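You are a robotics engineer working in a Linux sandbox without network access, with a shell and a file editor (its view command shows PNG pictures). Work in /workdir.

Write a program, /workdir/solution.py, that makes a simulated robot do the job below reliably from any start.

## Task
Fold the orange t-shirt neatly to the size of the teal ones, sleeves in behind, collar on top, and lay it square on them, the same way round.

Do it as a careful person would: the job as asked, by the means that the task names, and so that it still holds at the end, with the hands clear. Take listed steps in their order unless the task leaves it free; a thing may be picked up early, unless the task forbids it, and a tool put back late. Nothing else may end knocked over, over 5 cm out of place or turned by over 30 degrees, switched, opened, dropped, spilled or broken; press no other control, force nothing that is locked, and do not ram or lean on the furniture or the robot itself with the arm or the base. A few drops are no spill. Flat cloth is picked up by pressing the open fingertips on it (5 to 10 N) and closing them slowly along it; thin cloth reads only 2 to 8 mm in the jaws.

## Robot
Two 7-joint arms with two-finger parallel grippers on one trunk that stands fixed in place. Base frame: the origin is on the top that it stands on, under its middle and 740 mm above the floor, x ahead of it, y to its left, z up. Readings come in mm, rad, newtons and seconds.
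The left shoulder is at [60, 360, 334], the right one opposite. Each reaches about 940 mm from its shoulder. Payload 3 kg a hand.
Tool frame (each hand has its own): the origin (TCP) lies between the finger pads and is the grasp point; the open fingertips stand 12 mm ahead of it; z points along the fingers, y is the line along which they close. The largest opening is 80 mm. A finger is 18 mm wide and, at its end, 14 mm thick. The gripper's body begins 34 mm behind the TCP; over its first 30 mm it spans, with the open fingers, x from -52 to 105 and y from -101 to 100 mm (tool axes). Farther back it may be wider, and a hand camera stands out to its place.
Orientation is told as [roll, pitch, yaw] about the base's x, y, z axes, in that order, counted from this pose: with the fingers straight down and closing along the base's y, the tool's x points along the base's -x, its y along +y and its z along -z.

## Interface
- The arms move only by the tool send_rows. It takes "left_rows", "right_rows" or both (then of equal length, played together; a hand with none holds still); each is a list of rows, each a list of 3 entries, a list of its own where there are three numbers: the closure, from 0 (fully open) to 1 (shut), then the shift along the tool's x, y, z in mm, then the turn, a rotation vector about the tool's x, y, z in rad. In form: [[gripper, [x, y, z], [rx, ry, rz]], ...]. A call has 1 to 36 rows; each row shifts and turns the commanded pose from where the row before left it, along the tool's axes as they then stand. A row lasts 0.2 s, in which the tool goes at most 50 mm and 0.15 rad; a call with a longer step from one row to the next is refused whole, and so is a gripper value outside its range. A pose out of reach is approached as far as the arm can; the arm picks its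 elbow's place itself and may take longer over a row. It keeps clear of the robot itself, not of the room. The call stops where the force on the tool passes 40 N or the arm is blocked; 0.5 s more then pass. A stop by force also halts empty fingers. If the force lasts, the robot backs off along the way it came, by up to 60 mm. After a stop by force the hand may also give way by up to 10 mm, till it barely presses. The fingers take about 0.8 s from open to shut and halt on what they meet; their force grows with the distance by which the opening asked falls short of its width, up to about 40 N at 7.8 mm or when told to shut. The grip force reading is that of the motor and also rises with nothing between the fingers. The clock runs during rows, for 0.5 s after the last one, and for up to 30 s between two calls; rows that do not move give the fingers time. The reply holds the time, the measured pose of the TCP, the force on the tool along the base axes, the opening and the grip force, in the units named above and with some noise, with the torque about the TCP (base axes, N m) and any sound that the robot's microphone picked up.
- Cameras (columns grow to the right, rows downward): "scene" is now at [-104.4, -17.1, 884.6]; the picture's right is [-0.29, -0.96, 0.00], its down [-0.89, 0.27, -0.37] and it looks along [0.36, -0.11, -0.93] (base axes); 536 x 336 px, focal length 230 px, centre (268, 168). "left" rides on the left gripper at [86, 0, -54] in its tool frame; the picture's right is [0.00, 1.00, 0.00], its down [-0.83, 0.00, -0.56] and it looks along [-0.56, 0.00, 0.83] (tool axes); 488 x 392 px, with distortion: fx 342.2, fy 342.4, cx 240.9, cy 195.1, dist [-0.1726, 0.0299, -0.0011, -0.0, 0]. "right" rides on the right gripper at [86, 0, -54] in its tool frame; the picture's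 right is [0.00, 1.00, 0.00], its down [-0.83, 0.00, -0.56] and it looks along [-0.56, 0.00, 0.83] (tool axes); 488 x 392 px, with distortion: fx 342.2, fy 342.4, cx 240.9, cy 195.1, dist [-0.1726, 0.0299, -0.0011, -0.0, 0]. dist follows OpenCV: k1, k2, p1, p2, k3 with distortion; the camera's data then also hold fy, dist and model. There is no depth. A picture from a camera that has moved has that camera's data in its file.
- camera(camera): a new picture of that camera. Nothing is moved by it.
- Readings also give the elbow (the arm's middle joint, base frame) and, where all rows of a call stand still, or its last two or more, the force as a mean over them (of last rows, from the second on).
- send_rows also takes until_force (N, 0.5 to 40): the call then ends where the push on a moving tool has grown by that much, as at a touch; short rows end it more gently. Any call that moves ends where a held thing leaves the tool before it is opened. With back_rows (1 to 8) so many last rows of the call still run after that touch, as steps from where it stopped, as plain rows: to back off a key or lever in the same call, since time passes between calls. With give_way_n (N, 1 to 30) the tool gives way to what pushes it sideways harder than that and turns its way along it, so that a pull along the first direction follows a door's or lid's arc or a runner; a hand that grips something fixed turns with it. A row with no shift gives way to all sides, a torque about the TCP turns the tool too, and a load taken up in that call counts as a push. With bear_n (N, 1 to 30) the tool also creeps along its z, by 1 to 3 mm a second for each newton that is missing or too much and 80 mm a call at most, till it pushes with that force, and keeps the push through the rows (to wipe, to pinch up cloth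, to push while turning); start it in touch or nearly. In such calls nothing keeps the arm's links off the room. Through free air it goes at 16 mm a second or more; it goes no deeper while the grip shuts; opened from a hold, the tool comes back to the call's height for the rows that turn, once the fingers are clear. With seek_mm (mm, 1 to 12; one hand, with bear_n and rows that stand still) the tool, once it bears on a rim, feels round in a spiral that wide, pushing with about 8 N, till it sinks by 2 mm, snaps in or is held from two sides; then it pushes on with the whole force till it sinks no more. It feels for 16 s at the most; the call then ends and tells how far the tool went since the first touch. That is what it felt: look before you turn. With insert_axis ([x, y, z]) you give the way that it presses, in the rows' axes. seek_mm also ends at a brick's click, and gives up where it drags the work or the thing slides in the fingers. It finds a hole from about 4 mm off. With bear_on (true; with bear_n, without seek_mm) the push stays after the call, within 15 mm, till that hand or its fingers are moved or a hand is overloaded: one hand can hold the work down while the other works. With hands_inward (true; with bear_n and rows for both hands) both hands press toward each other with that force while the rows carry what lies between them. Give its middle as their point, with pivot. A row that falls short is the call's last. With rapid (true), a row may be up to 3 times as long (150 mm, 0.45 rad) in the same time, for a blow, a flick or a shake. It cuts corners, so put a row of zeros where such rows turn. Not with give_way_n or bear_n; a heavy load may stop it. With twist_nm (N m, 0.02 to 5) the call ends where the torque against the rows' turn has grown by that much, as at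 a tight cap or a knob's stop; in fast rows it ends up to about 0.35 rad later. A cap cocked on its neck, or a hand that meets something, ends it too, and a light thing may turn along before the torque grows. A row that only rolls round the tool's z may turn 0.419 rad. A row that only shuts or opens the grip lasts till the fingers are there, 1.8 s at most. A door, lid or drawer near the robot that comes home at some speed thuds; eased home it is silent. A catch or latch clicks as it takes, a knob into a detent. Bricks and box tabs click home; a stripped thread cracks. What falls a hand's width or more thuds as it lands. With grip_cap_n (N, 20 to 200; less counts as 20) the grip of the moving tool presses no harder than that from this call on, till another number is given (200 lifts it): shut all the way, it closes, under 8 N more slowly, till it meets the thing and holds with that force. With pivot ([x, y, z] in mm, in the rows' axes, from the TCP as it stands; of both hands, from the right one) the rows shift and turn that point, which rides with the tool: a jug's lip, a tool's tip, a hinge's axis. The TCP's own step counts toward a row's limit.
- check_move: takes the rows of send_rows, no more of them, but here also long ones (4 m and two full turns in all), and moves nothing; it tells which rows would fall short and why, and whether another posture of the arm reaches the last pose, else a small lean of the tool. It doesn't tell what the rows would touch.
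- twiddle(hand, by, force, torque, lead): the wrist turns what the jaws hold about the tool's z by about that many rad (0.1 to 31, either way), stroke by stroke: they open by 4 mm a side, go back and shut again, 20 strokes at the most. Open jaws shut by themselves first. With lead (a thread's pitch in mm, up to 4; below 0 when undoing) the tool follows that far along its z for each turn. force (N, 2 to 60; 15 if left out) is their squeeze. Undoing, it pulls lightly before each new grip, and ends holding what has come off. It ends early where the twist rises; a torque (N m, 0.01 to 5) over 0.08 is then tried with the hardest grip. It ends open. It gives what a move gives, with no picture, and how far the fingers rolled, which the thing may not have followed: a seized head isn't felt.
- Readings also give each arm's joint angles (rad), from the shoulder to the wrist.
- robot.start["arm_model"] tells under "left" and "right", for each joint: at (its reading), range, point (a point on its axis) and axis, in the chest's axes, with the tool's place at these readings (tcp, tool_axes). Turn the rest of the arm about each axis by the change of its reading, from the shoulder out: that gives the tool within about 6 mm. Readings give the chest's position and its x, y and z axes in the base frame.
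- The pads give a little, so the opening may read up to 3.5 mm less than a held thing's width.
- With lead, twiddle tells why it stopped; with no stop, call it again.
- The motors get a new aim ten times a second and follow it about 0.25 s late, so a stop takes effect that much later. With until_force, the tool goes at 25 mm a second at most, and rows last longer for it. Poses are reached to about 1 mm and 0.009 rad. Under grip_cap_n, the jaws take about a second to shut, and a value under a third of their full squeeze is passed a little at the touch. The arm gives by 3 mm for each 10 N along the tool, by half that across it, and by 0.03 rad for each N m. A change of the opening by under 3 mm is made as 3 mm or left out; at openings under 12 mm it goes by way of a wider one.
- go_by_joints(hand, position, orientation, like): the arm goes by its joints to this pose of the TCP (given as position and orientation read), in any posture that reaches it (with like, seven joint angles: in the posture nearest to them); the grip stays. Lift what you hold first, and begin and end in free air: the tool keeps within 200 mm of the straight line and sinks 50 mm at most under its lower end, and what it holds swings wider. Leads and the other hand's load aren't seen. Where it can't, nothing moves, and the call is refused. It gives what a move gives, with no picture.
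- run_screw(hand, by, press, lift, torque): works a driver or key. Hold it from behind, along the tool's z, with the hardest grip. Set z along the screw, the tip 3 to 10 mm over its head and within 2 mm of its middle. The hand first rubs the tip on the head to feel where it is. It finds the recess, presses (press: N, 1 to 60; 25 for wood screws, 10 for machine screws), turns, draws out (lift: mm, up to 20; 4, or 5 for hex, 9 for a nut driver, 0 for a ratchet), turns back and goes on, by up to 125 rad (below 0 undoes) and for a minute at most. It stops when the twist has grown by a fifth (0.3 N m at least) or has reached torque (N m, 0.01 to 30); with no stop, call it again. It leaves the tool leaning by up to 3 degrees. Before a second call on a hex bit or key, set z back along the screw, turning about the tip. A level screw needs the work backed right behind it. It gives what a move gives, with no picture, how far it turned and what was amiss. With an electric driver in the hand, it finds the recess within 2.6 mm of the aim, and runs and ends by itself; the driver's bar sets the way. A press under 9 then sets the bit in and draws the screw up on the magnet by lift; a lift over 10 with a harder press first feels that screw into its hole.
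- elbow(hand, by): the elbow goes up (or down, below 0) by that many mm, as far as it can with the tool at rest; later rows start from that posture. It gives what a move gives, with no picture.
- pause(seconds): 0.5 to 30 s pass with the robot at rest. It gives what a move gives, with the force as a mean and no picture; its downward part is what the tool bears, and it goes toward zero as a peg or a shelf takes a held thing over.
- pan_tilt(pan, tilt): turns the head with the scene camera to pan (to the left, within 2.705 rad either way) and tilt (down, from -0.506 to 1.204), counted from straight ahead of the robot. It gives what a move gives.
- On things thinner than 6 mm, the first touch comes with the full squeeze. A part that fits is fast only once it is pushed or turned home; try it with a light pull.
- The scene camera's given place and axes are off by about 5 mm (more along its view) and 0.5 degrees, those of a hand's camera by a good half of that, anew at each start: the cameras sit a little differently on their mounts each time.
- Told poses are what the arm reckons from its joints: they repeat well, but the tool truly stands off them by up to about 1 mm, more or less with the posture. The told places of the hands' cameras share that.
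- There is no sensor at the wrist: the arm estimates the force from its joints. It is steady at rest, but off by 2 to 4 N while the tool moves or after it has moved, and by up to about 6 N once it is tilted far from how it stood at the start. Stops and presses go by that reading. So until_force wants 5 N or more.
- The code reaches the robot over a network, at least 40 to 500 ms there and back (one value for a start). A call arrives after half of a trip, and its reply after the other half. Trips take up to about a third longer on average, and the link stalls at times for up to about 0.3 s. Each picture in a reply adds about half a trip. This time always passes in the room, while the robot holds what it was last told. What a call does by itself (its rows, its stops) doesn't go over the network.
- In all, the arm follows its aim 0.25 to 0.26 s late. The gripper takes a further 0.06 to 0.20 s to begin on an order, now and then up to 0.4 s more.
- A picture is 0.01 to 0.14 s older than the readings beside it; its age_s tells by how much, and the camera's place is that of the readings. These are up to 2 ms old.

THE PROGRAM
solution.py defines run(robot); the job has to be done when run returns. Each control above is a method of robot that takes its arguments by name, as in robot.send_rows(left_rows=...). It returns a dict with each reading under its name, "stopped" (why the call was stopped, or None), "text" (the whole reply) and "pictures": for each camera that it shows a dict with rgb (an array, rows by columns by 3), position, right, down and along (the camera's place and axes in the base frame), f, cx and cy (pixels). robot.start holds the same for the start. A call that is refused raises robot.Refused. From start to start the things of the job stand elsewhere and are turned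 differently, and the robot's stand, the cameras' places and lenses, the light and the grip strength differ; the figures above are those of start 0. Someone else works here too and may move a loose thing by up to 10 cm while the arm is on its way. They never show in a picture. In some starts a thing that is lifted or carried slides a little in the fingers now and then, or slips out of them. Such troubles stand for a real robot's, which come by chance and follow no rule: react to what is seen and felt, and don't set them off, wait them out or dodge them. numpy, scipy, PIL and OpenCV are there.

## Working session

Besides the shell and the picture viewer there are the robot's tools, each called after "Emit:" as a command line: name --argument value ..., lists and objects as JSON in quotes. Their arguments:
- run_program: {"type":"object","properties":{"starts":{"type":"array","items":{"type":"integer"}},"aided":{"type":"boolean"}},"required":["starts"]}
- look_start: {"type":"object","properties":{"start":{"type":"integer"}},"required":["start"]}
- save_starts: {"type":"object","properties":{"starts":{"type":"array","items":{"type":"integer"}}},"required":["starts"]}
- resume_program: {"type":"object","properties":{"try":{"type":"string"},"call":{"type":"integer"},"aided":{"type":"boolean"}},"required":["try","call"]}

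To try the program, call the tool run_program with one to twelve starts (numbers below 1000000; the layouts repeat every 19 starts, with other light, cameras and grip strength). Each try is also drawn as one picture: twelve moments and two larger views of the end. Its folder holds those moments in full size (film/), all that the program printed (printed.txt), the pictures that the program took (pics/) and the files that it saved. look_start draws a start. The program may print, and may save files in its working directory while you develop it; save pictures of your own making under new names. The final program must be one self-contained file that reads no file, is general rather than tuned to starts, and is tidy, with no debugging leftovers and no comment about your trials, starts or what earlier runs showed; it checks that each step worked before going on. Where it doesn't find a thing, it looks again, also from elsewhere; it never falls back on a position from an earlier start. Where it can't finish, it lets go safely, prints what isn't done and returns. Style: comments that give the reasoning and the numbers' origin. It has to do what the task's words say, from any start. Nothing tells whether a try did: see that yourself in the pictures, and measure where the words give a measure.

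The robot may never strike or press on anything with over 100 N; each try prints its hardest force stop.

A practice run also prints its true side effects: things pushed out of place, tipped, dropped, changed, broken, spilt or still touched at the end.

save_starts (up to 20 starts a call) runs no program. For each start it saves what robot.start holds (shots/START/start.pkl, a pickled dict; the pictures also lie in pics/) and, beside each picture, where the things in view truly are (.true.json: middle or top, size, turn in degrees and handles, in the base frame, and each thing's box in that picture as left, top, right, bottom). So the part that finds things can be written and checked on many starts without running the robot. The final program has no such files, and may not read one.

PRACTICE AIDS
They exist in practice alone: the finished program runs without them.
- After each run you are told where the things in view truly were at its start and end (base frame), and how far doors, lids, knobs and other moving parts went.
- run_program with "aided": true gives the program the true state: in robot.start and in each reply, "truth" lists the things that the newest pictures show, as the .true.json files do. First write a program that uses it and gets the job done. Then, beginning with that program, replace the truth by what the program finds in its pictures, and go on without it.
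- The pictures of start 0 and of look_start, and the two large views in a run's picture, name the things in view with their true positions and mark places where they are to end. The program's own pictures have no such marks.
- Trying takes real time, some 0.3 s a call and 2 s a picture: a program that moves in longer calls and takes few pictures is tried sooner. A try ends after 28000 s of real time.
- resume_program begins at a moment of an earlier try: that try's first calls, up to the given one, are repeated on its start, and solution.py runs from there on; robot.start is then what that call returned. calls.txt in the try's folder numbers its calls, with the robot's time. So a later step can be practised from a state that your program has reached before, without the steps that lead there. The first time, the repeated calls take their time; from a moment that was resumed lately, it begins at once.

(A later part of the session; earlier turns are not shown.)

```bash
cd /workdir/src; ls -la; wc -l *.py; cat mk.sh; cat a_base.py
```

```text
total 168
drwxr-xr-x  2 agent agent  4096 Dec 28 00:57 .
drwxr-xr-x 12 agent agent  4096 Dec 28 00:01 ..
-rw-r--r--  1 agent agent  3922 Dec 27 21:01 a_base.py
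-rw-r--r--  1 agent agent 10064 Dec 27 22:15 b_see.py
-rw-r--r--  1 agent agent  9165 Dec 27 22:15 c_arms.py
-rw-r--r--  1 agent agent 55070 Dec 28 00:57 core.py
-rw-r--r--  1 agent agent 15409 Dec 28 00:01 d_spread.py
-rw-r--r--  1 agent agent  5775 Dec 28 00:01 e_fold.py
-rw-r--r--  1 agent agent  9870 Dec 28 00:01 f_place.py
-rw-r--r--  1 agent agent   865 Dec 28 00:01 g_main.py
-rw-r--r--  1 agent agent   121 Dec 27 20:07 mk.sh
-rw-r--r--  1 agent agent   456 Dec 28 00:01 t1.py
-rw-r--r--  1 agent agent   284 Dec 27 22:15 t2.py
-rw-r--r--  1 agent agent  1193 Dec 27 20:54 t3.py
-rw-r--r--  1 agent agent  1252 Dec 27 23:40 t4.py
-rw-r--r--  1 agent agent  1289 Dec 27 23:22 t5.py
-rw-r--r--  1 agent agent  1405 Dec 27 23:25 t6.py
-rw-r--r--  1 agent agent   883 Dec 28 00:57 t7.py
-rw-r--r--  1 agent agent  1484 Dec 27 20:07 z_dev.py
   124 a_base.py
   220 b_see.py
   179 c_arms.py
  1138 core.py
   305 d_spread.py
   109 e_fold.py
   183 f_place.py
    18 g_main.py
    11 t1.py
     8 t2.py
    22 t3.py
    21 t4.py
    24 t5.py
    27 t6.py
    17 t7.py
    26 z_dev.py
  2432 total
cd /workdir/src; cat [a-y]_*.py > core.py; cat core.py z_dev.py $1 > ../solution.py; python -m py_compile ../solution.py
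import cv2
import numpy as np
from scipy import ndimage
from scipy.spatial.transform import Rotation

# Lengths are in mm and angles in rad, in the base frame. A hand's place is
# that of its fingertips, which stand 12 mm ahead of the TCP.
SIDE = {"left": 1, "right": -1}
SHOULDER = {"left": np.array([60.0, 360.0]), "right": np.array([60.0, -360.0])}
TIP = 12.0
DOWN = np.diag([-1.0, 1.0, -1.0])  # tool axes with the fingers straight down
CAMERA_OUT = -np.pi / 2           # times SIDE: the yaw in the middle of the wrist's range


class Trouble(Exception):
    """A step did not give what the next one needs."""


class Missed(Trouble):
    """A pinch failed before anything was lifted, so the step can begin anew."""


# ---------------------------------------------------------------- geometry

def vec(*values):
    return np.array(values, float)


def norm(v):
    return float(np.linalg.norm(v))


def unit(v):
    return np.asarray(v, float) / max(norm(v), 1e-9)


def heading(v):
    return float(np.arctan2(v[1], v[0]))


def way(angle):
    return vec(np.cos(angle), np.sin(angle))


def left_of(v):
    return vec(-v[1], v[0])


def wrap(angle):
    return (angle + np.pi) % (2 * np.pi) - np.pi


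def other(hand):
    return "right" if hand == "left" else "left"


def tool_axes(roll=0.0, pitch=0.0, yaw=0.0):
    return Rotation.from_euler("xyz", [roll, pitch, yaw]).as_matrix() @ DOWN


def lean(toward, angle):
    """The turn that tips the wrist over the fingertips toward a direction."""
    return Rotation.from_rotvec(angle * vec(*left_of(toward), 0)).as_matrix()


def posture(hand, tip, axes):
    """Joint angles with the elbow up, for a wrist that leans in the arm's plane.

    From the arm model: the last joints lie 219 mm behind the fingertips and
    88 mm aside; upper arm and forearm span 326.6 and 392.8 mm, and their
    offsets at the elbow add 0.255 and 0.467 rad.
    """
    wrist = vec(*tip) - 219 * axes[:, 2] - [*SHOULDER[hand], 334]
    swing = heading(wrist)
    tilt = np.arctan2(-axes[:2, 2] @ way(swing), -axes[2, 2])
    out, up = norm(wrist[:2]) - 88 * np.cos(tilt), wrist[2] + 88 * np.sin(tilt)
    upper, fore, span = 326.6, 392.8, np.hypot(out, up)

    def corner(a, b, opposite):
        return np.arccos(np.clip((a * a + b * b - opposite ** 2) / (2 * a * b), -1, 1))

    q4 = np.pi + 0.467 - corner(upper, fore, span)
    q2 = np.pi / 2 - np.arctan2(up, out) - corner(upper, span, fore) - 0.255
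    yaw = heading(-(lean(way(swing), -tilt) @ axes)[:, 0])
    q7 = wrap(SIDE[hand] * (yaw - swing) + np.pi / 4) - np.pi / 4
    return [float(q) for q in (-SIDE[hand] * swing, q2, 0, q4, 0, np.pi - q2 - q4 + tilt, q7)]


def eased(hand, tip, axes, toward=None, least=0.0):
    """Lean the wrist away from the shoulder till the elbow (stop: 3.04) has room."""
    if toward is None:
        toward = unit(vec(*tip[:2]) - SHOULDER[hand])
    for angle in np.arange(least, 0.8, 0.03):
        leaning = lean(toward, angle) @ axes
        if posture(hand, tip, leaning)[3] < 2.92:
            break
    return leaning


def nearest_x(y):
    """The least x for a low hand at this y, leaning by 0.6 rad.

    The wrist, then 124 mm beyond the fingertips, has to stay 290 mm from the
    shoulder; nearer than 115 mm the gripper's body would meet the head's mast.
    """
    return max(115.0, 60 + np.sqrt(max(290 ** 2 - (360 - abs(y)) ** 2, 0)) - 124)


def trail(height, length):
    """How far behind the hands the end of a dragged cloth lies.

    The hanging part is a catenary, held taut by the friction (0.3) of the part
    that lies.
    """
    lying = np.linspace(1, length, 400)
    a = 0.3 * lying
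    i = np.argmin(abs(lying + np.sqrt(height ** 2 + 2 * a * height) - length))
    return lying[i] + a[i] * np.arccosh(1 + height / a[i])


def height_for(distance, length):
    return min(range(40, int(length), 5), key=lambda z: abs(trail(z, length) - distance))
```

```bash
cd /workdir/src; cat b_see.py
```

```text
# ------------------------------------------------------------------ seeing

CELL = 2.0                   # mm a cell in the views from above
CORNER = vec(-240.0, -800.0)  # base x, y of cell 0, 0; rows run along x
CELLS = (500, 830)


def project(picture, points):
    """Pixels of base-frame points; far outside the picture where it can't see them."""
    rays = points - np.asarray(picture["position"])
    depth = rays @ np.asarray(picture["along"])
    x, y = (rays @ np.asarray(picture[k]) / np.maximum(depth, 1e-3) for k in ("right", "down"))
    r2 = np.minimum(x * x + y * y, 99)
    if "dist" in picture:
        k1, k2, p1, p2, k3 = picture["dist"]
        k = 1 + r2 * (k1 + r2 * (k2 + r2 * k3))
        x, y = (x * k + 2 * p1 * x * y + p2 * (r2 + 2 * x * x),
                y * k + 2 * p2 * x * y + p1 * (r2 + 2 * y * y))
    pixels = np.stack([picture["cx"] + picture["f"] * x,
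                       picture["cy"] + picture.get("fy", picture["f"]) * y], -1)
    pixels[(depth < 1) | (r2 > (1.3 if "dist" in picture else 9))] = -1e4
    return pixels.astype(np.float32)


def sample(picture, places, height):
    """Colours of a 2-D array of x, y places at a height; black where unseen."""
    points = np.concatenate([places, np.full(places.shape[:-1] + (1,), float(height))], -1)
    pixels = project(picture, points)
    return cv2.remap(picture["rgb"], pixels[..., 0], pixels[..., 1], cv2.INTER_LINEAR).astype(np.float32)


def disc(radius):
    size = 2 * int(round(radius / CELL)) + 1
    return cv2.getStructuringElement(cv2.MORPH_ELLIPSE, (size, size))


def morph(mask, operation, radius):
    return cv2.morphologyEx(mask.astype(np.uint8), operation, disc(radius)) > 0


def places_of(mask):
    return CORNER + CELL * np.argwhere(mask)


def at(grid, places):
    cells = np.rint((np.asarray(places) - CORNER) / CELL).astype(int)
    cells = np.clip(cells, 0, np.array(CELLS) - 1)
    return grid[cells[..., 0], cells[..., 1]]


PLACES = CORNER + CELL * np.moveaxis(np.indices(CELLS), 0, -1)


class Patch:
    """The largest piece of a mask, with its holes (a print, a shadow) filled."""

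    def __init__(self, mask):
        labels, count = ndimage.label(morph(morph(mask, cv2.MORPH_OPEN, 2), cv2.MORPH_CLOSE, 3))
        self.area = 0.0
        self.mask = np.zeros(CELLS, bool)
        if not count:
            return
        self.mask = ndimage.binary_fill_holes(labels == 1 + np.argmax(np.bincount(labels.ravel())[1:]))
        self.points = places_of(self.mask)
        self.area = len(self.points) * CELL ** 2
        self.middle = self.points.mean(0)
        rings, _ = cv2.findContours(self.mask.astype(np.uint8), cv2.RETR_EXTERNAL, cv2.CHAIN_APPROX_NONE)
        ring = CORNER + CELL * max(rings, key=len)[:, 0, ::-1]
        if np.sum(ring[:, 0] * np.roll(ring[:, 1], -1) - ring[:, 1] * np.roll(ring[:, 0], -1)) < 0:
            ring = ring[::-1]
        ring = ndimage.gaussian_filter1d(ring, 1.0, axis=0, mode="wrap")
        ring = np.vstack([ring, ring[:1]])
        run = np.r_[0, np.cumsum(np.linalg.norm(np.diff(ring, axis=0), axis=1))]
        even = np.arange(0, run[-1], CELL)
        self.outline = np.stack([np.interp(even, run, c) for c in ring.T], -1)  # anticlockwise

    def extreme(self, direction):
        return self.outline[np.argmax(self.outline @ direction)]

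    def inward(self, place, radius=45):
        """From a place on the outline toward the cloth around it."""
        near = self.points[np.linalg.norm(self.points - place, axis=1) < radius]
        return unit(near.mean(0) - place)

    def corners(self, least=0.8):
        """Indices into the outline where it turns outward sharply, over 24 mm each way."""
        before = self.outline - np.roll(self.outline, 12, 0)
        after = np.roll(self.outline, -12, 0) - self.outline
        bend = wrap(np.arctan2(after[:, 1], after[:, 0]) - np.arctan2(before[:, 1], before[:, 0]))
        peak = ndimage.maximum_filter1d(bend, 21, mode="wrap")
        return np.flatnonzero((bend == peak) & (bend > least))


class Box:
    """The rectangle round a folded shirt; `top` points to its collar end.

    It is set by the way that most of the outline runs. Without a guess for
    `top`, that is the short side with the notch and the sloping shoulders.
    """

    def __init__(self, patch, guess=None):
        along = np.roll(patch.outline, -5, 0) - np.roll(patch.outline, 5, 0)
        runs = np.exp(4j * np.arctan2(along[:, 1], along[:, 0]))
        mean = runs.mean()
        for _ in range(3):
            mean = runs[abs(np.angle(runs / mean)) < 1.0].mean()
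        sides = [way(np.angle(mean) / 4 + k * np.pi / 2) for k in range(4)]

        def notched(top):
            reach = patch.points @ top
            return np.ptp(reach) - np.count_nonzero(reach > reach.max() - 20) / 10

        self.top = max(sides, key=notched if guess is None else lambda top: top @ guess)
        self.side = -left_of(self.top)
        ends = np.percentile(patch.points @ self.top, [0.2, 99.8])
        flanks = np.percentile(patch.points @ self.side, [0.5, 99.5])
        self.length, self.width = np.ptp(ends) + CELL, np.ptp(flanks) + CELL
        self.middle = ends.mean() * self.top + flanks.mean() * self.side
        self.fill = patch.area / (self.length * self.width)

    def corners(self):
        return np.array([self.middle + i * self.length / 2 * self.top + j * self.width / 2 * self.side
                         for i, j in ((1, 1), (1, -1), (-1, -1), (-1, 1))])

    def outside(self, place):
        """How far a place lies outside the rectangle (below 0: inside)."""
        offset = np.asarray(place) - self.middle
        return np.maximum(abs(offset @ self.top) - self.length / 2, abs(offset @ self.side) - self.width / 2)


class View:
    """A picture laid flat at one height and sorted by colour.

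    Ratios of the channels hardly change with the light. In logs of red to green
    and green to blue, the table has about 0.15, 0.1, the floor 0.3, 0.2, the
    orange cloth 0.65, 0.6 and the teal cloth -0.4, 0.
    """

    def __init__(self, picture, height=3.0):
        self.picture = picture
        self.rgb = sample(picture, PLACES, height)
        self.seen = morph(self.rgb.max(-1) > 0, cv2.MORPH_ERODE, 4)
        red, green, blue = np.moveaxis(np.log(cv2.GaussianBlur(self.rgb, (0, 0), 0.6) + 4), -1, 0)
        self.warmth = red - blue
        self.light = green
        self.orange = self.seen & (red - green > 0.42) & (self.warmth > 0.8)
        self.teal = self.seen & (red - green < -0.14) & (green - blue > -0.15)
        self.blue = self.seen & (self.warmth < -0.15) & (green - blue < -0.15)

    def kite(self, cloth):
        """The print on the chest: its place, and the way to the hem if all of it shows.

        Two of its four panes are blue, about 900 mm2 together. The line from the
        small pane to the large one runs 0.6 rad clockwise of the tail.
        """
        hull = np.zeros(CELLS, np.uint8)
        cv2.fillConvexPoly(hull, cv2.convexHull(np.argwhere(cloth.mask)[:, ::-1].astype(np.int32)), 1)
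        blue = places_of(morph(self.blue & (hull > 0), cv2.MORPH_OPEN, 2))
        if len(blue) < 25:
            return None, None
        offsets = blue - blue.mean(0)
        line = np.linalg.svd(offsets, full_matrices=False)[2][0]
        line *= -np.sign(np.mean((offsets @ line) ** 3))
        return blue.mean(0), way(heading(line) + 0.6) if len(blue) > 180 else None

    def far_edge(self):
        """Where the table ends ahead, and whether it ends in free air.

        The robot stands square to the table, so the edge is a step that most of
        a row shows: to the warmer floor, or else to the shade at a wall's foot.
        """
        x = PLACES[:, 0, 0]
        plain = (self.seen & ~morph(self.orange | self.teal, cv2.MORPH_DILATE, 8)
                 & (abs(PLACES[..., 1]) < 330) & (PLACES[..., 0] > 230))
        both = plain[:-6] & plain[6:]
        rows = np.flatnonzero(both.sum(1) > 80)

        def step(grid):
            return np.array([np.median((grid[r + 6] - grid[r])[both[r]]) for r in rows])

        warmer, darker = step(self.warmth), -step(self.light)
        free = warmer.max() > 0.1
        rise = warmer if free else darker
        strong = np.flatnonzero(rise > 0.6 * rise.max())
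        return float(np.mean(x[rows[strong[strong < strong[0] + 8]] + 3])), bool(free)


def stitching(view, cloth):
    """How plainly a line of stitches runs 9 to 24 mm inside each point of the outline.

    Cuffs and the hem have one, folds do not. The darkness of the line against
    its two sides is averaged over 44 mm of the outline.
    """
    along = np.roll(cloth.outline, -5, 0) - np.roll(cloth.outline, 5, 0)
    along /= np.linalg.norm(along, axis=1, keepdims=True) + 1e-9
    depths = np.arange(5.0, 29.0)
    inside = cloth.outline[:, None] + depths[None, :, None] * (along @ [[0, 1], [-1, 0]])[:, None]
    red = np.log(sample(view.picture, inside, 3)[..., 0] + 4)
    line = np.minimum(red[:, :-8], red[:, 8:]) - red[:, 4:-4]
    line = ndimage.maximum_filter1d(np.clip(line, -0.1, 0.12), 3, axis=1)
    return ndimage.uniform_filter1d(line, 22, axis=0, mode="wrap").max(1)


def collar(cloth, near_y):
    """The middle between the collar's peaks on a flat shirt, its turn, and the misfit.

    The profile is the flat shirt's: peaks 52 mm from the middle, the neck 17 mm
    and the shoulder seams, 125 mm out, 40 mm below them.
    """
    far = np.where(cloth.mask, PLACES[..., 0], -999).max(0)
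    across = np.arange(-76.0, 77.0, CELL)
    profile = -np.interp(abs(across), [0, 20, 38, 51, 62, 125], [18, 16, 10, 0, 12, 40])
    fits = []
    for y in np.arange(near_y - 70, near_y + 71, CELL):
        seen = np.interp(y + across, PLACES[0, :, 1], far) - profile
        for slope in np.arange(-0.3, 0.31, 0.03):
            x = np.median(seen - slope * across)
            fits.append((np.minimum(abs(seen - slope * across - x), 25).mean(), x, y, slope))
    misfit, x, y, slope = min(fits)
    return vec(x, y), -np.arctan(slope), misfit
```

```bash
cd /workdir/src; cat c_arms.py
```

```text
# ------------------------------------------------------------------ moving

class Arms:
    """Turns waypoints into rows and keeps track of what the hands were told."""

    def __init__(self, robot):
        self.robot = robot
        self.last = robot.start
        self.aim = {hand: self.pose(hand) for hand in SIDE}
        self.told = {hand: self.gap(hand) if self.gap(hand) > 20 else 0.0 for hand in SIDE}
        self.trim = {}  # how far a camera is off its told place, along its right and down

    def pose(self, hand):
        axes = tool_axes(*self.last[hand + "_orientation"])
        return vec(*self.last[hand + "_position"]) + TIP * axes[:, 2], axes

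    def gap(self, hand):
        return self.last[hand + "_finger_gap"]

    def holds(self, hand):
        """Shut on nothing the jaws read 0; on one fold of this cloth, over 1 mm."""
        return self.told[hand] == 0 and 0.6 < self.gap(hand) < 20

    def picture(self, camera):
        picture = dict(self.robot.camera(camera=camera)["pictures"][camera])
        shift = self.trim.get(camera, vec(0, 0)) @ [picture["right"], picture["down"]]
        picture["position"] = picture["position"] + shift
        return picture

    def _steps(self, ways, pace):
        """Cut waypoints (tip, axes, opening, least rows; None keeps) into rows."""
        now = {hand: (*self.aim[hand], self.told[hand]) for hand in ways}
        steps = {hand: [] for hand in ways}
        for points in zip(*ways.values()):
            count, legs = 1, {}
            for hand, point in zip(ways, points):
                *goal, least = (list(point) + [None] * 3)[:4]
                tip, axes, opening = (old if new is None else new for old, new in zip(now[hand], goal))
                tip = vec(*tip)
                turn = Rotation.from_matrix(now[hand][1].T @ axes).as_rotvec()
                count = max(count, least or 1, norm(tip - now[hand][0]) / pace, norm(turn) / 0.14)
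                legs[hand] = (now[hand], tip, turn, opening)
                now[hand] = (tip, axes, opening)
            count = int(np.ceil(count))
            for hand, ((tip0, axes0, opening0), tip, turn, opening) in legs.items():
                for part in np.arange(1, count + 1) / count:
                    steps[hand].append((tip0 + (tip - tip0) * part,
                                        axes0 @ Rotation.from_rotvec(turn * part).as_matrix(),
                                        opening0 + (opening - opening0) * part))
        return steps

    def _rows(self, hand, steps):
        tip0, axes0 = self.aim[hand]
        rows = []
        for tip, axes, opening in steps:
            shift = tip - TIP * axes[:, 2] - (tip0 - TIP * axes0[:, 2])
            rows.append([float(np.clip(1 - opening / 80, 0, 1)), (axes0.T @ shift).tolist(),
                         Rotation.from_matrix(axes0.T @ axes).as_rotvec().tolist()])
            tip0, axes0 = tip, axes
        return rows

    def can(self, ways):
        steps = self._steps(ways, 1e4)
        reply = self.robot.check_move(**{hand + "_rows": self._rows(hand, s[:36]) for hand, s in steps.items()})
        return "every row is in reach" in reply["text"]

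    def move(self, ways, pace=44, slack=12):
        """Follow the waypoints of one hand or both, at `pace` mm a row."""
        steps = self._steps(ways, pace)
        while any(steps.values()):
            part = {hand: s[:36] for hand, s in steps.items()}
            steps = {hand: s[36:] for hand, s in steps.items()}
            self.last = self.robot.send_rows(**{hand + "_rows": self._rows(hand, s) for hand, s in part.items()})
            miss = max(norm(self.pose(hand)[0] - s[-1][0]) for hand, s in part.items())
            for hand, s in part.items():
                self.aim[hand], self.told[hand] = s[-1][:2], s[-1][2]
            if self.last["stopped"] or miss > slack:
                for hand in part:
                    self.aim[hand] = self.pose(hand)
                raise Trouble(self.last["stopped"] or "a hand fell short of its goal")

    def carry(self, ways, pace=36):
        self.move(ways, pace, slack=25)
        if not all(self.holds(hand) for hand in ways):
            raise Trouble("the cloth slipped out of the fingers")

    def jump(self, hand, tip, axes):
        """Go through free air by the joints, into the elbow-up posture."""
        tip = vec(*tip)
        try:
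            self.last = self.robot.go_by_joints(
                hand=hand, position=(tip - TIP * axes[:, 2]).tolist(),
                orientation=Rotation.from_matrix(axes @ DOWN).as_euler("xyz").tolist(),
                like=posture(hand, tip, axes))
        except self.robot.Refused:
            return False
        there = norm(self.pose(hand)[0] - tip) < 10
        self.aim[hand] = (tip, axes) if there else self.pose(hand)
        return there

    def park(self, hand):
        """Out to the hand's own side, clear of the other arm and of its camera's view."""
        tip = vec(440, SIDE[hand] * 480, 320)
        if norm(self.pose(hand)[0] - tip) > 20:
            self.jump(hand, tip, tool_axes(yaw=-SIDE[hand] * 0.5))

    def grips(self, hand, place, across, yaw):
        """Tool axes that close level along a direction at a place, nearest to a yaw first."""
        found = []
        for turned in (heading(across) - np.pi / 2, heading(across) + np.pi / 2):
            toward = left_of(across) * np.sign(left_of(across) @ (place - SHOULDER[hand]))
            axes = eased(hand, (*place, 40), tool_axes(yaw=turned), toward)
            joints = posture(hand, (*place, 0), axes)
            # The camera stands out 105 mm, 66 mm behind the fingertips: it has to
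            # clear the table and the head's mast.
            camera = vec(*place, 0) + 105 * axes[:, 0] - 66 * axes[:, 2]
            if joints[3] < 3.0 and camera[2] > 22 and axes[2, 2] < -0.8 and -3.0 < joints[6] < 1.7:
                found.append((abs(wrap(turned - yaw)) + 9 * (norm(camera[:2]) < 110), axes))
        return [axes for _, axes in sorted(found, key=lambda pair: pair[0])]

    def hover(self, hand, place, across, yaw=None, turns=(0, 0.35, -0.35, 0.7, -0.7, 1.1, -1.1, 1.57)):
        """Bring a hand over a place, closing along a direction or as near to it as it can."""
        yaw = SIDE[hand] * CAMERA_OUT if yaw is None else yaw
        for turn in turns:
            for axes in self.grips(hand, place, way(heading(across) + turn), yaw):
                if self.jump(hand, (*place, 130), axes) and self.can({hand: [((*place, 0),)]}):
                    return
        raise Trouble("the %s hand can't reach the cloth there" % hand)

    def yielding(self, ways):
        """A move in touch with the cloth, where a stop by force does no harm."""
        try:
            self.move(ways)
        except Trouble:
            pass

    def press(self, places, opening, floor=0.0):
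        """From above: set the open fingertips on the cloth with 5 to 10 N.

        The arm gives 3 mm for 10 N, so a goal level with the table presses about
        right; where the force has not risen the hand goes a little deeper.
        """
        level = {hand: floor + 1 + 9 * abs(self.aim[hand][1][2, 0]) + opening / 2 * abs(self.aim[hand][1][2, 1])
                 for hand in places}
        self.move({hand: [((*p, level[hand] + 50), None, opening), ((*p, level[hand] + 14),)]
                   for hand, p in places.items()})
        free = {hand: self.last[hand + "_ft_force"][2] for hand in places}
        self.yielding({hand: [((*p, level[hand]), None, None, 3), (None,)] for hand, p in places.items()})
        for _ in range(2):
            light = {hand: self.last[hand + "_ft_force"][2] - free[hand] < 3 for hand in places}
            if any(light.values()) and not self.last["stopped"]:
                self.yielding({hand: [(self.aim[hand][0] - [0, 0, 2 * light[hand]],), (None,)] for hand in places})

    def shut(self, hands):
        for _ in range(3):  # a stop by force halts the fingers, so they are told again
            self.yielding({hand: [(None, None, 0.0)] for hand in hands})
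            if max(self.gap(hand) for hand in hands) < 16:
                break
        if not all(self.holds(hand) for hand in hands):
            raise Missed("a pinch came up empty")

    def pinch(self, places, opening, floor=0.0):
        self.press(places, opening, floor)
        self.shut(places)

    def scoop(self, hand, place, inward, opening, floor=0.0):
        """Pinch an edge with the inner finger standing still, so that it pins the cloth."""
        self.press({hand: place}, opening, floor)
        self.yielding({hand: [(self.aim[hand][0] + [*((opening / 2 - 6) * inward), -1], None, 12.0, 5),
                              (None, None, 0.0)]})
        if self.last["stopped"] or not self.holds(hand):
            self.shut([hand])

    def let_go(self, hands, opening=44.0):
        """Open, and rise clear of the cloth, a little toward each hand's own side."""
        self.yielding({hand: [(None, None, opening)] for hand in hands})
        self.move({hand: [(self.aim[hand][0] + [10, SIDE[hand] * 20, 90], None, opening)] for hand in hands}, slack=40)
```

```bash
cd /workdir/src; cat d_spread.py
```

```text
# ------------------------------------------------------------- the table

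# The flat shirt, as its pictures measure it: from the collar to the hem, across
# the body, and between the places where two hands pinch its cuffs.
LENGTH, WIDTH, CUFF_SPAN = 450.0, 320.0, 430.0
PILE_TOP = 42.0  # two shirts of 21 mm
AHEAD = vec(1, 0)


class Table:
    """What is known of the place of work, and the ways to look at it."""

    def __init__(self, arms):
        self.arms = arms
        self.edge, self.free_edge = 480.0, False
        self.pile = None
        self.lane = 0.0  # y of the line along which the shirt is laid out

    def view_from(self, hand, x, y, z, height=3.0):
        """Look straight down from a hand; a pitch of 0.59 undoes its camera's slant."""
        arms = self.arms
        if not arms.holds(other(hand)):
            arms.park(other(hand))
        # The camera then stands 105 mm short of the fingertips, toward the shoulder.
        swing = heading(vec(x, y) - SHOULDER[hand])
        yaw = swing if SIDE[hand] * swing > 0 else 0.0
        out = max(norm(vec(x, y) + 105 * way(yaw) - SHOULDER[hand]), 340)
        tip = vec(*(SHOULDER[hand] + out * unit(vec(x, y) + 105 * way(yaw) - SHOULDER[hand])), z)
        if norm(arms.pose(hand)[0] - tip) > 30:
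            arms.jump(hand, tip, tool_axes(pitch=0.59, yaw=yaw))
        return View(arms.picture(hand), height)

    def cloth_in(self, view):
        return Patch(view.orange & (PLACES[..., 0] > -120) & (PLACES[..., 0] < self.edge + 40))

    def look(self, hand, y=None, height=3.0):
        """A view of the whole lane, and the shirt in it."""
        view = self.view_from(hand, max(self.edge - 175, 215), self.lane if y is None else y, 440, height)
        cloth = self.cloth_in(view)
        if cloth.area < 8000:
            raise Trouble("the shirt is not where it was laid")
        return view, cloth

    def trim_camera(self, view):
        """Look again from the same place, turned by a quarter: a camera that is off shows the heap elsewhere."""
        arms, first = self.arms, view.picture
        yaw = heading(first["down"]) + np.pi / 2
        tip = vec(*(first["position"][:2] + 105 * way(yaw)), arms.aim["right"][0][2])
        if not arms.jump("right", tip, tool_axes(pitch=0.59, yaw=yaw)):
            return view
        view, second = View(arms.picture("right")), view
        axes = [np.array([v.picture["right"][:2], v.picture["down"][:2]]).T for v in (view, second)]
        error = np.linalg.solve(axes[0] - axes[1], self.cloth_in(view).middle - self.cloth_in(second).middle)
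        log('trim', error)
        if norm(error) > 10:  # no mount is that far off: the heap has been moved
            return view
        arms.trim["right"] = -error
        return View(arms.picture("right"))

    def floor(self, place):
        return PILE_TOP if self.pile.outside(place) < 0 else 0.0

    def find_shirt(self):
        """Search the table, then look from right above, where a heap's height doesn't shift its outline."""
        for hand, y in (("right", 0), ("right", -250), ("left", 300), ("left", 560)):
            cloth = self.cloth_in(self.view_from(hand, 270, y, 440))
            if cloth.area > 8000:
                hand = "right" if cloth.middle[1] < 230 else "left"
                view = self.view_from(hand, max(cloth.middle[0], 195), cloth.middle[1],
                                      380 + 60 * (cloth.area > 45000), 3 + self.floor(cloth.middle))
                if hand == "right" and hand not in self.arms.trim and not self.floor(cloth.middle):
                    view = self.trim_camera(view)
                return view, self.cloth_in(view)
        raise Trouble("the orange shirt is nowhere to be seen")

    def find_pile(self):
        """Search from where it was last seen, until a view from above shows all of it."""
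        tries = [vec(300, 430), vec(180, 600), vec(280, 100), vec(250, -200), vec(300, -430)]
        if self.pile:
            tries.insert(0, self.pile.middle)
        for place in tries:
            for _ in range(2):
                view = self.view_from("left" if place[1] > 60 else "right", *place, 400, PILE_TOP - 10)
                teal = Patch(view.teal)
                if teal.area < 4000:
                    break
                whole = view.seen[morph(teal.mask, cv2.MORPH_DILATE, 6)].all()
                if whole and teal.area > 27000 and norm(teal.middle - place) < 130:
                    self.pile = Box(teal)
                    return
                place = teal.middle
        raise Trouble("the teal shirts are nowhere to be seen")

    def clear_of_pile(self, distance):
        """The y nearest to the robot's middle that keeps this distance from the pile."""
        side = np.sign(self.pile.middle[1])
        return float(side * np.clip((side * self.pile.corners()[:, 1]).min() - distance, -110, 0))

    def survey(self):
        """Find the pile, the table's far edge, and a lane with room for the sleeves."""
        self.arms.robot.pan_tilt(pan=0.0, tilt=1.15)
        self.find_pile()
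        self.lane = self.clear_of_pile(262)
        view = self.view_from("right", 290, self.lane, 440, 0)
        self.edge, self.free_edge = View(self.arms.picture("scene"), 0).far_edge()
        closer, free = view.far_edge()  # the head's camera errs by up to 25 mm
        self.edge = closer if free and abs(closer - self.edge) < 45 else self.edge - 20
        if not self.free_edge:
            self.edge -= 100  # the gripper's body has to stay off the wall

    def check_unmoved(self, hand, cloth, place):
        """The hovering hand has to see the cloth around a place as it was seen before."""
        view = View(self.arms.picture(hand))
        near = view.seen & (np.linalg.norm(PLACES - place, axis=-1) < 50) & (view.light > np.log(45))
        near &= ~morph(cloth.mask, cv2.MORPH_GRADIENT, 10)
        if near.sum() > 100 and np.mean(view.orange[near] != cloth.mask[near]) > 0.3:
            raise Missed("the shirt has been moved")


def again(arms, step, *values):
    """Do a step that begins with a look; after a missed pinch, let go and do it anew."""
    for _ in range(2):
        try:
            return step(*values)
        except Missed:
            arms.let_go([hand for hand in SIDE if arms.aim[hand][0][2] < 100])
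    return step(*values)


def side_by_side(arms, points, middle, roll=0.0):
    """Waypoints (x, half span, z, least lean) for two hands that close along x.

    Their cameras point outward; `roll` parts the wrists over a narrow span.
    """
    ways = {hand: [] for hand in SIDE}
    last = {hand: arms.aim[hand][0] for hand in SIDE}
    for x, half, z, *least in points:
        goal = {hand: vec(x, middle + side * half, z) for hand, side in SIDE.items()}
        count = int(np.ceil(max(max(norm(goal[h] - last[h]) for h in SIDE), 1) / 108))
        for hand, side in SIDE.items():
            upright = lean(vec(0, side), roll) @ tool_axes(yaw=side * CAMERA_OUT)
            for part in np.arange(1, count + 1) / count:
                tip = last[hand] + (goal[hand] - last[hand]) * part
                ways[hand].append((tip, eased(hand, tip, upright, AHEAD, *least)))
        last = goal
    return ways


# ------------------------------------------------- from a heap to a flat shirt

class Spreading:
    """Cuff, other cuff, hem: each hold shows the corners for the next one."""

    def __init__(self, arms, table):
        self.arms, self.table = arms, table

    def run(self):
        self.take_cuffs()
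        self.lay_by_cuffs()
        self.lay_by_hem(again(self.arms, self.take_hem))

    def take(self, hand, cloth, place, across, opening):
        self.arms.hover(hand, place, across)
        self.table.check_unmoved(hand, cloth, place)
        self.arms.pinch({hand: place}, opening, self.table.floor(place))

    def take_corner(self, cloth, corner):
        """Pinch across the last 22 mm of a corner, so that no other layer comes along.

        A fingertip that stands on a thick fold would pass over the thin corner,
        so the hand is turned till both stand as far from the cloth as they can.
        """
        inward = cloth.inward(corner, 30)
        place, room = corner + 13 * inward, ndimage.distance_transform_edt(~cloth.mask)
        room -= ndimage.distance_transform_edt(cloth.mask)

        def clearance(across):
            return min(at(room, place + u * across + v * left_of(across)) for u in (-36, -24, 24, 36) for v in (-9, 9))

        ways = [way(heading(inward) + np.pi / 2 + turn) for turn in (0, 0.1, -0.1, 0.2, -0.2, 0.3, -0.3, 0.4, -0.4)]
        self.take("right", cloth, place, max(ways, key=clearance), 42)

    def take_loose_corner(self):
        """The corner of a heap that is most likely a cuff's or the hem's: far out and stitched."""
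        view, cloth = self.table.find_shirt()
        corners = cloth.corners()
        if not len(corners):
            corners = np.arange(len(cloth.outline))
        stitched = ndimage.maximum_filter1d(stitching(view, cloth), 29, mode="wrap")[corners]
        score = np.linalg.norm(cloth.outline[corners] - cloth.middle, axis=1) + 250 * np.minimum(stitched, 0.05)
        self.take_corner(cloth, cloth.outline[corners[np.argmax(score)]])

    def draw_out(self, twist):
        """Hang the shirt from the right hand and drag it out along the table into a wedge."""
        arms, table = self.arms, self.table
        x, lane = min(table.edge - 140, 330), max(table.lane, -70)
        start, end = vec(x, lane + 120, 500), vec(340, lane - 300, 60)
        top = vec(max(x, 300), lane + 70, 570)  # from a cuff to the far hem corner is 535 mm
        points = [(tip, eased("right", tip, tool_axes(yaw=np.pi / 2 + twist)))
                  for tip in (top, start, (start + end) / 2, end)]
        arms.carry({"right": [(arms.aim["right"][0] + [0, 0, 110],), points[0], (None, None, None, 3)] + points[1:]}, 42)
        return end[:2]

    def take_cuffs(self):
        """Get the cuffs so that the shirt's front will face away from the robot.

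        Dragged by a cuff, the shirt lies open with the print about 240 mm from
        the hand, and the other cuff as far beyond it on the collar's side. If that
        side is the near one, the left hand takes that cuff; if not, the right hand
        changes to it. Any other hold leads to a cuff by way of the farthest corners.
        """
        arms, twist = self.arms, 0.0
        again(arms, self.take_loose_corner)
        for _ in range(8):
            held = self.draw_out(twist)
            view, cloth = self.table.look("left", held[1] + 340)
            kite, tail = view.kite(cloth)
            corner = cloth.outline[np.argmax(np.linalg.norm(cloth.outline - held, axis=1))]
            by_cuff = tail is not None and abs(tail[0]) > 0.75 and 195 < norm(kite - held) < 300
            if by_cuff:
                corner = cloth.extreme(vec(-0.8 * np.sign(tail[0]), 1))
                by_cuff = norm(corner - kite) > (195 if twist else 222)  # or the sleeve has rolled under
            log('wedge', kite, tail, corner, by_cuff, twist)
            if by_cuff and tail[0] > 0:
                inward = cloth.inward(corner)
                try:
                    return self.take("left", cloth, corner + 17 * inward, inward, 36)
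                except Missed:
                    arms.let_go(["left"])
                    arms.park("left")
                    continue
            arms.park("left")
            if not by_cuff and not twist:
                # Turn the print to the top, or toward the wedge's middle, and drag again.
                twist = -2.6 if kite is None else 0.7 * np.sign(kite[0] - cloth.middle[0])
                continue
            twist = 0.0
            arms.let_go(["right"])
            try:
                self.take_corner(cloth, corner)
            except Missed:
                arms.let_go(["right"])
                again(arms, self.take_loose_corner)
        raise Trouble("no second sleeve shows")

    def inward_path(self, half, length, goal):
        """Waypoints that drag a hanging cloth in till its end lies at x = goal.

        Over a free edge the end is first dipped and drawn up over it, so that it
        trails; short of a wall it is set down where it hangs.
        """
        table = self.table
        near = max(nearest_x(abs(table.lane) + half) + 30, 185)
        taut = (near, half, height_for(goal - near, length))
        if not table.free_edge:
            return [(goal, half, length - 10), (goal - 60, half, height_for(60, length) - 10), taut]
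        low = max(taut[2], length - 170)
        return [(table.edge + 60, half, length - 100), (table.edge - 40, half, low - 30), taut]

    def lay_by_cuffs(self):
        """Stretch the shirt between its cuffs and lay it down with its hem flat near the far edge."""
        arms, table = self.arms, self.table
        half, out = CUFF_SPAN / 2, table.edge + (60 if table.free_edge else -30)
        arms.carry(side_by_side(arms, [(min(out, 400), half - 25, 330), (out - 40, half, 430), (out, half, 400)],
                                table.lane), 42)
        path = self.inward_path(half, 365, table.edge - 30)  # the hem hangs up to 365 mm under the cuffs
        x = nearest_x(abs(table.lane) + 100) + 20
        arms.carry(side_by_side(arms, path + [(x + 35, 130, path[-1][2] * 0.7), (x, 100, 50)], table.lane))
        arms.let_go(SIDE)

    def take_hem(self):
        arms, table = self.arms, self.table
        _, cloth = table.look("right")
        corners = {hand: cloth.extreme(unit((1.3, side))) for hand, side in SIDE.items()}
        hem = corners["left"] - corners["right"]
        line = np.linspace(corners["right"], corners["left"], 30)
        stray = np.linalg.norm(line[:, None] - cloth.outline[None], axis=-1).min(1).max()
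        if abs(norm(hem) - WIDTH) > 75 or stray > 35 or abs(hem[0]) > 110:
            raise Trouble("the hem does not lie open")
        inward = {hand: cloth.inward(corner) for hand, corner in corners.items()}
        places = {hand: corners[hand] + 19 * inward[hand] for hand in SIDE}
        for hand in ("right", "left"):
            arms.hover(hand, places[hand], inward[hand])
        table.check_unmoved("left", cloth, places["left"])
        arms.pinch(places, 36)
        return min(norm(places["left"] - places["right"]) / 2 + 4, WIDTH / 2 - 12)

    def lay_by_hem(self, half):
        """Hang the shirt from its hem and lay it on its front, collar and sleeves flat and far.

        The table is shorter than the shirt, so the hem's end is let down in loose
        folds near the robot; the last hang will shake these out.
        """
        arms, table = self.arms, self.table
        out, goal, length = table.edge + (60 if table.free_edge else -20), table.edge - 20, LENGTH - 25
        x = min(out, 430)
        arms.carry(side_by_side(arms, [(x, half, 120), (x, half, 510), (out, half, 500)], table.lane), 42)
        path = self.inward_path(half, length, goal)
        if table.free_edge:  # drawn low and far over the edge, the sleeves open out
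            path[:2] = [(out, half, 200), (out - 90, half, 70), (max(out - 200, 270), half, 70)]
        x = nearest_x(abs(table.lane) + 120) + 10
        arms.carry(side_by_side(arms, path + [(x, 120, height_for(goal - x, length)), (x, 120, 55)], table.lane))
        arms.let_go(SIDE, 36.0)
```

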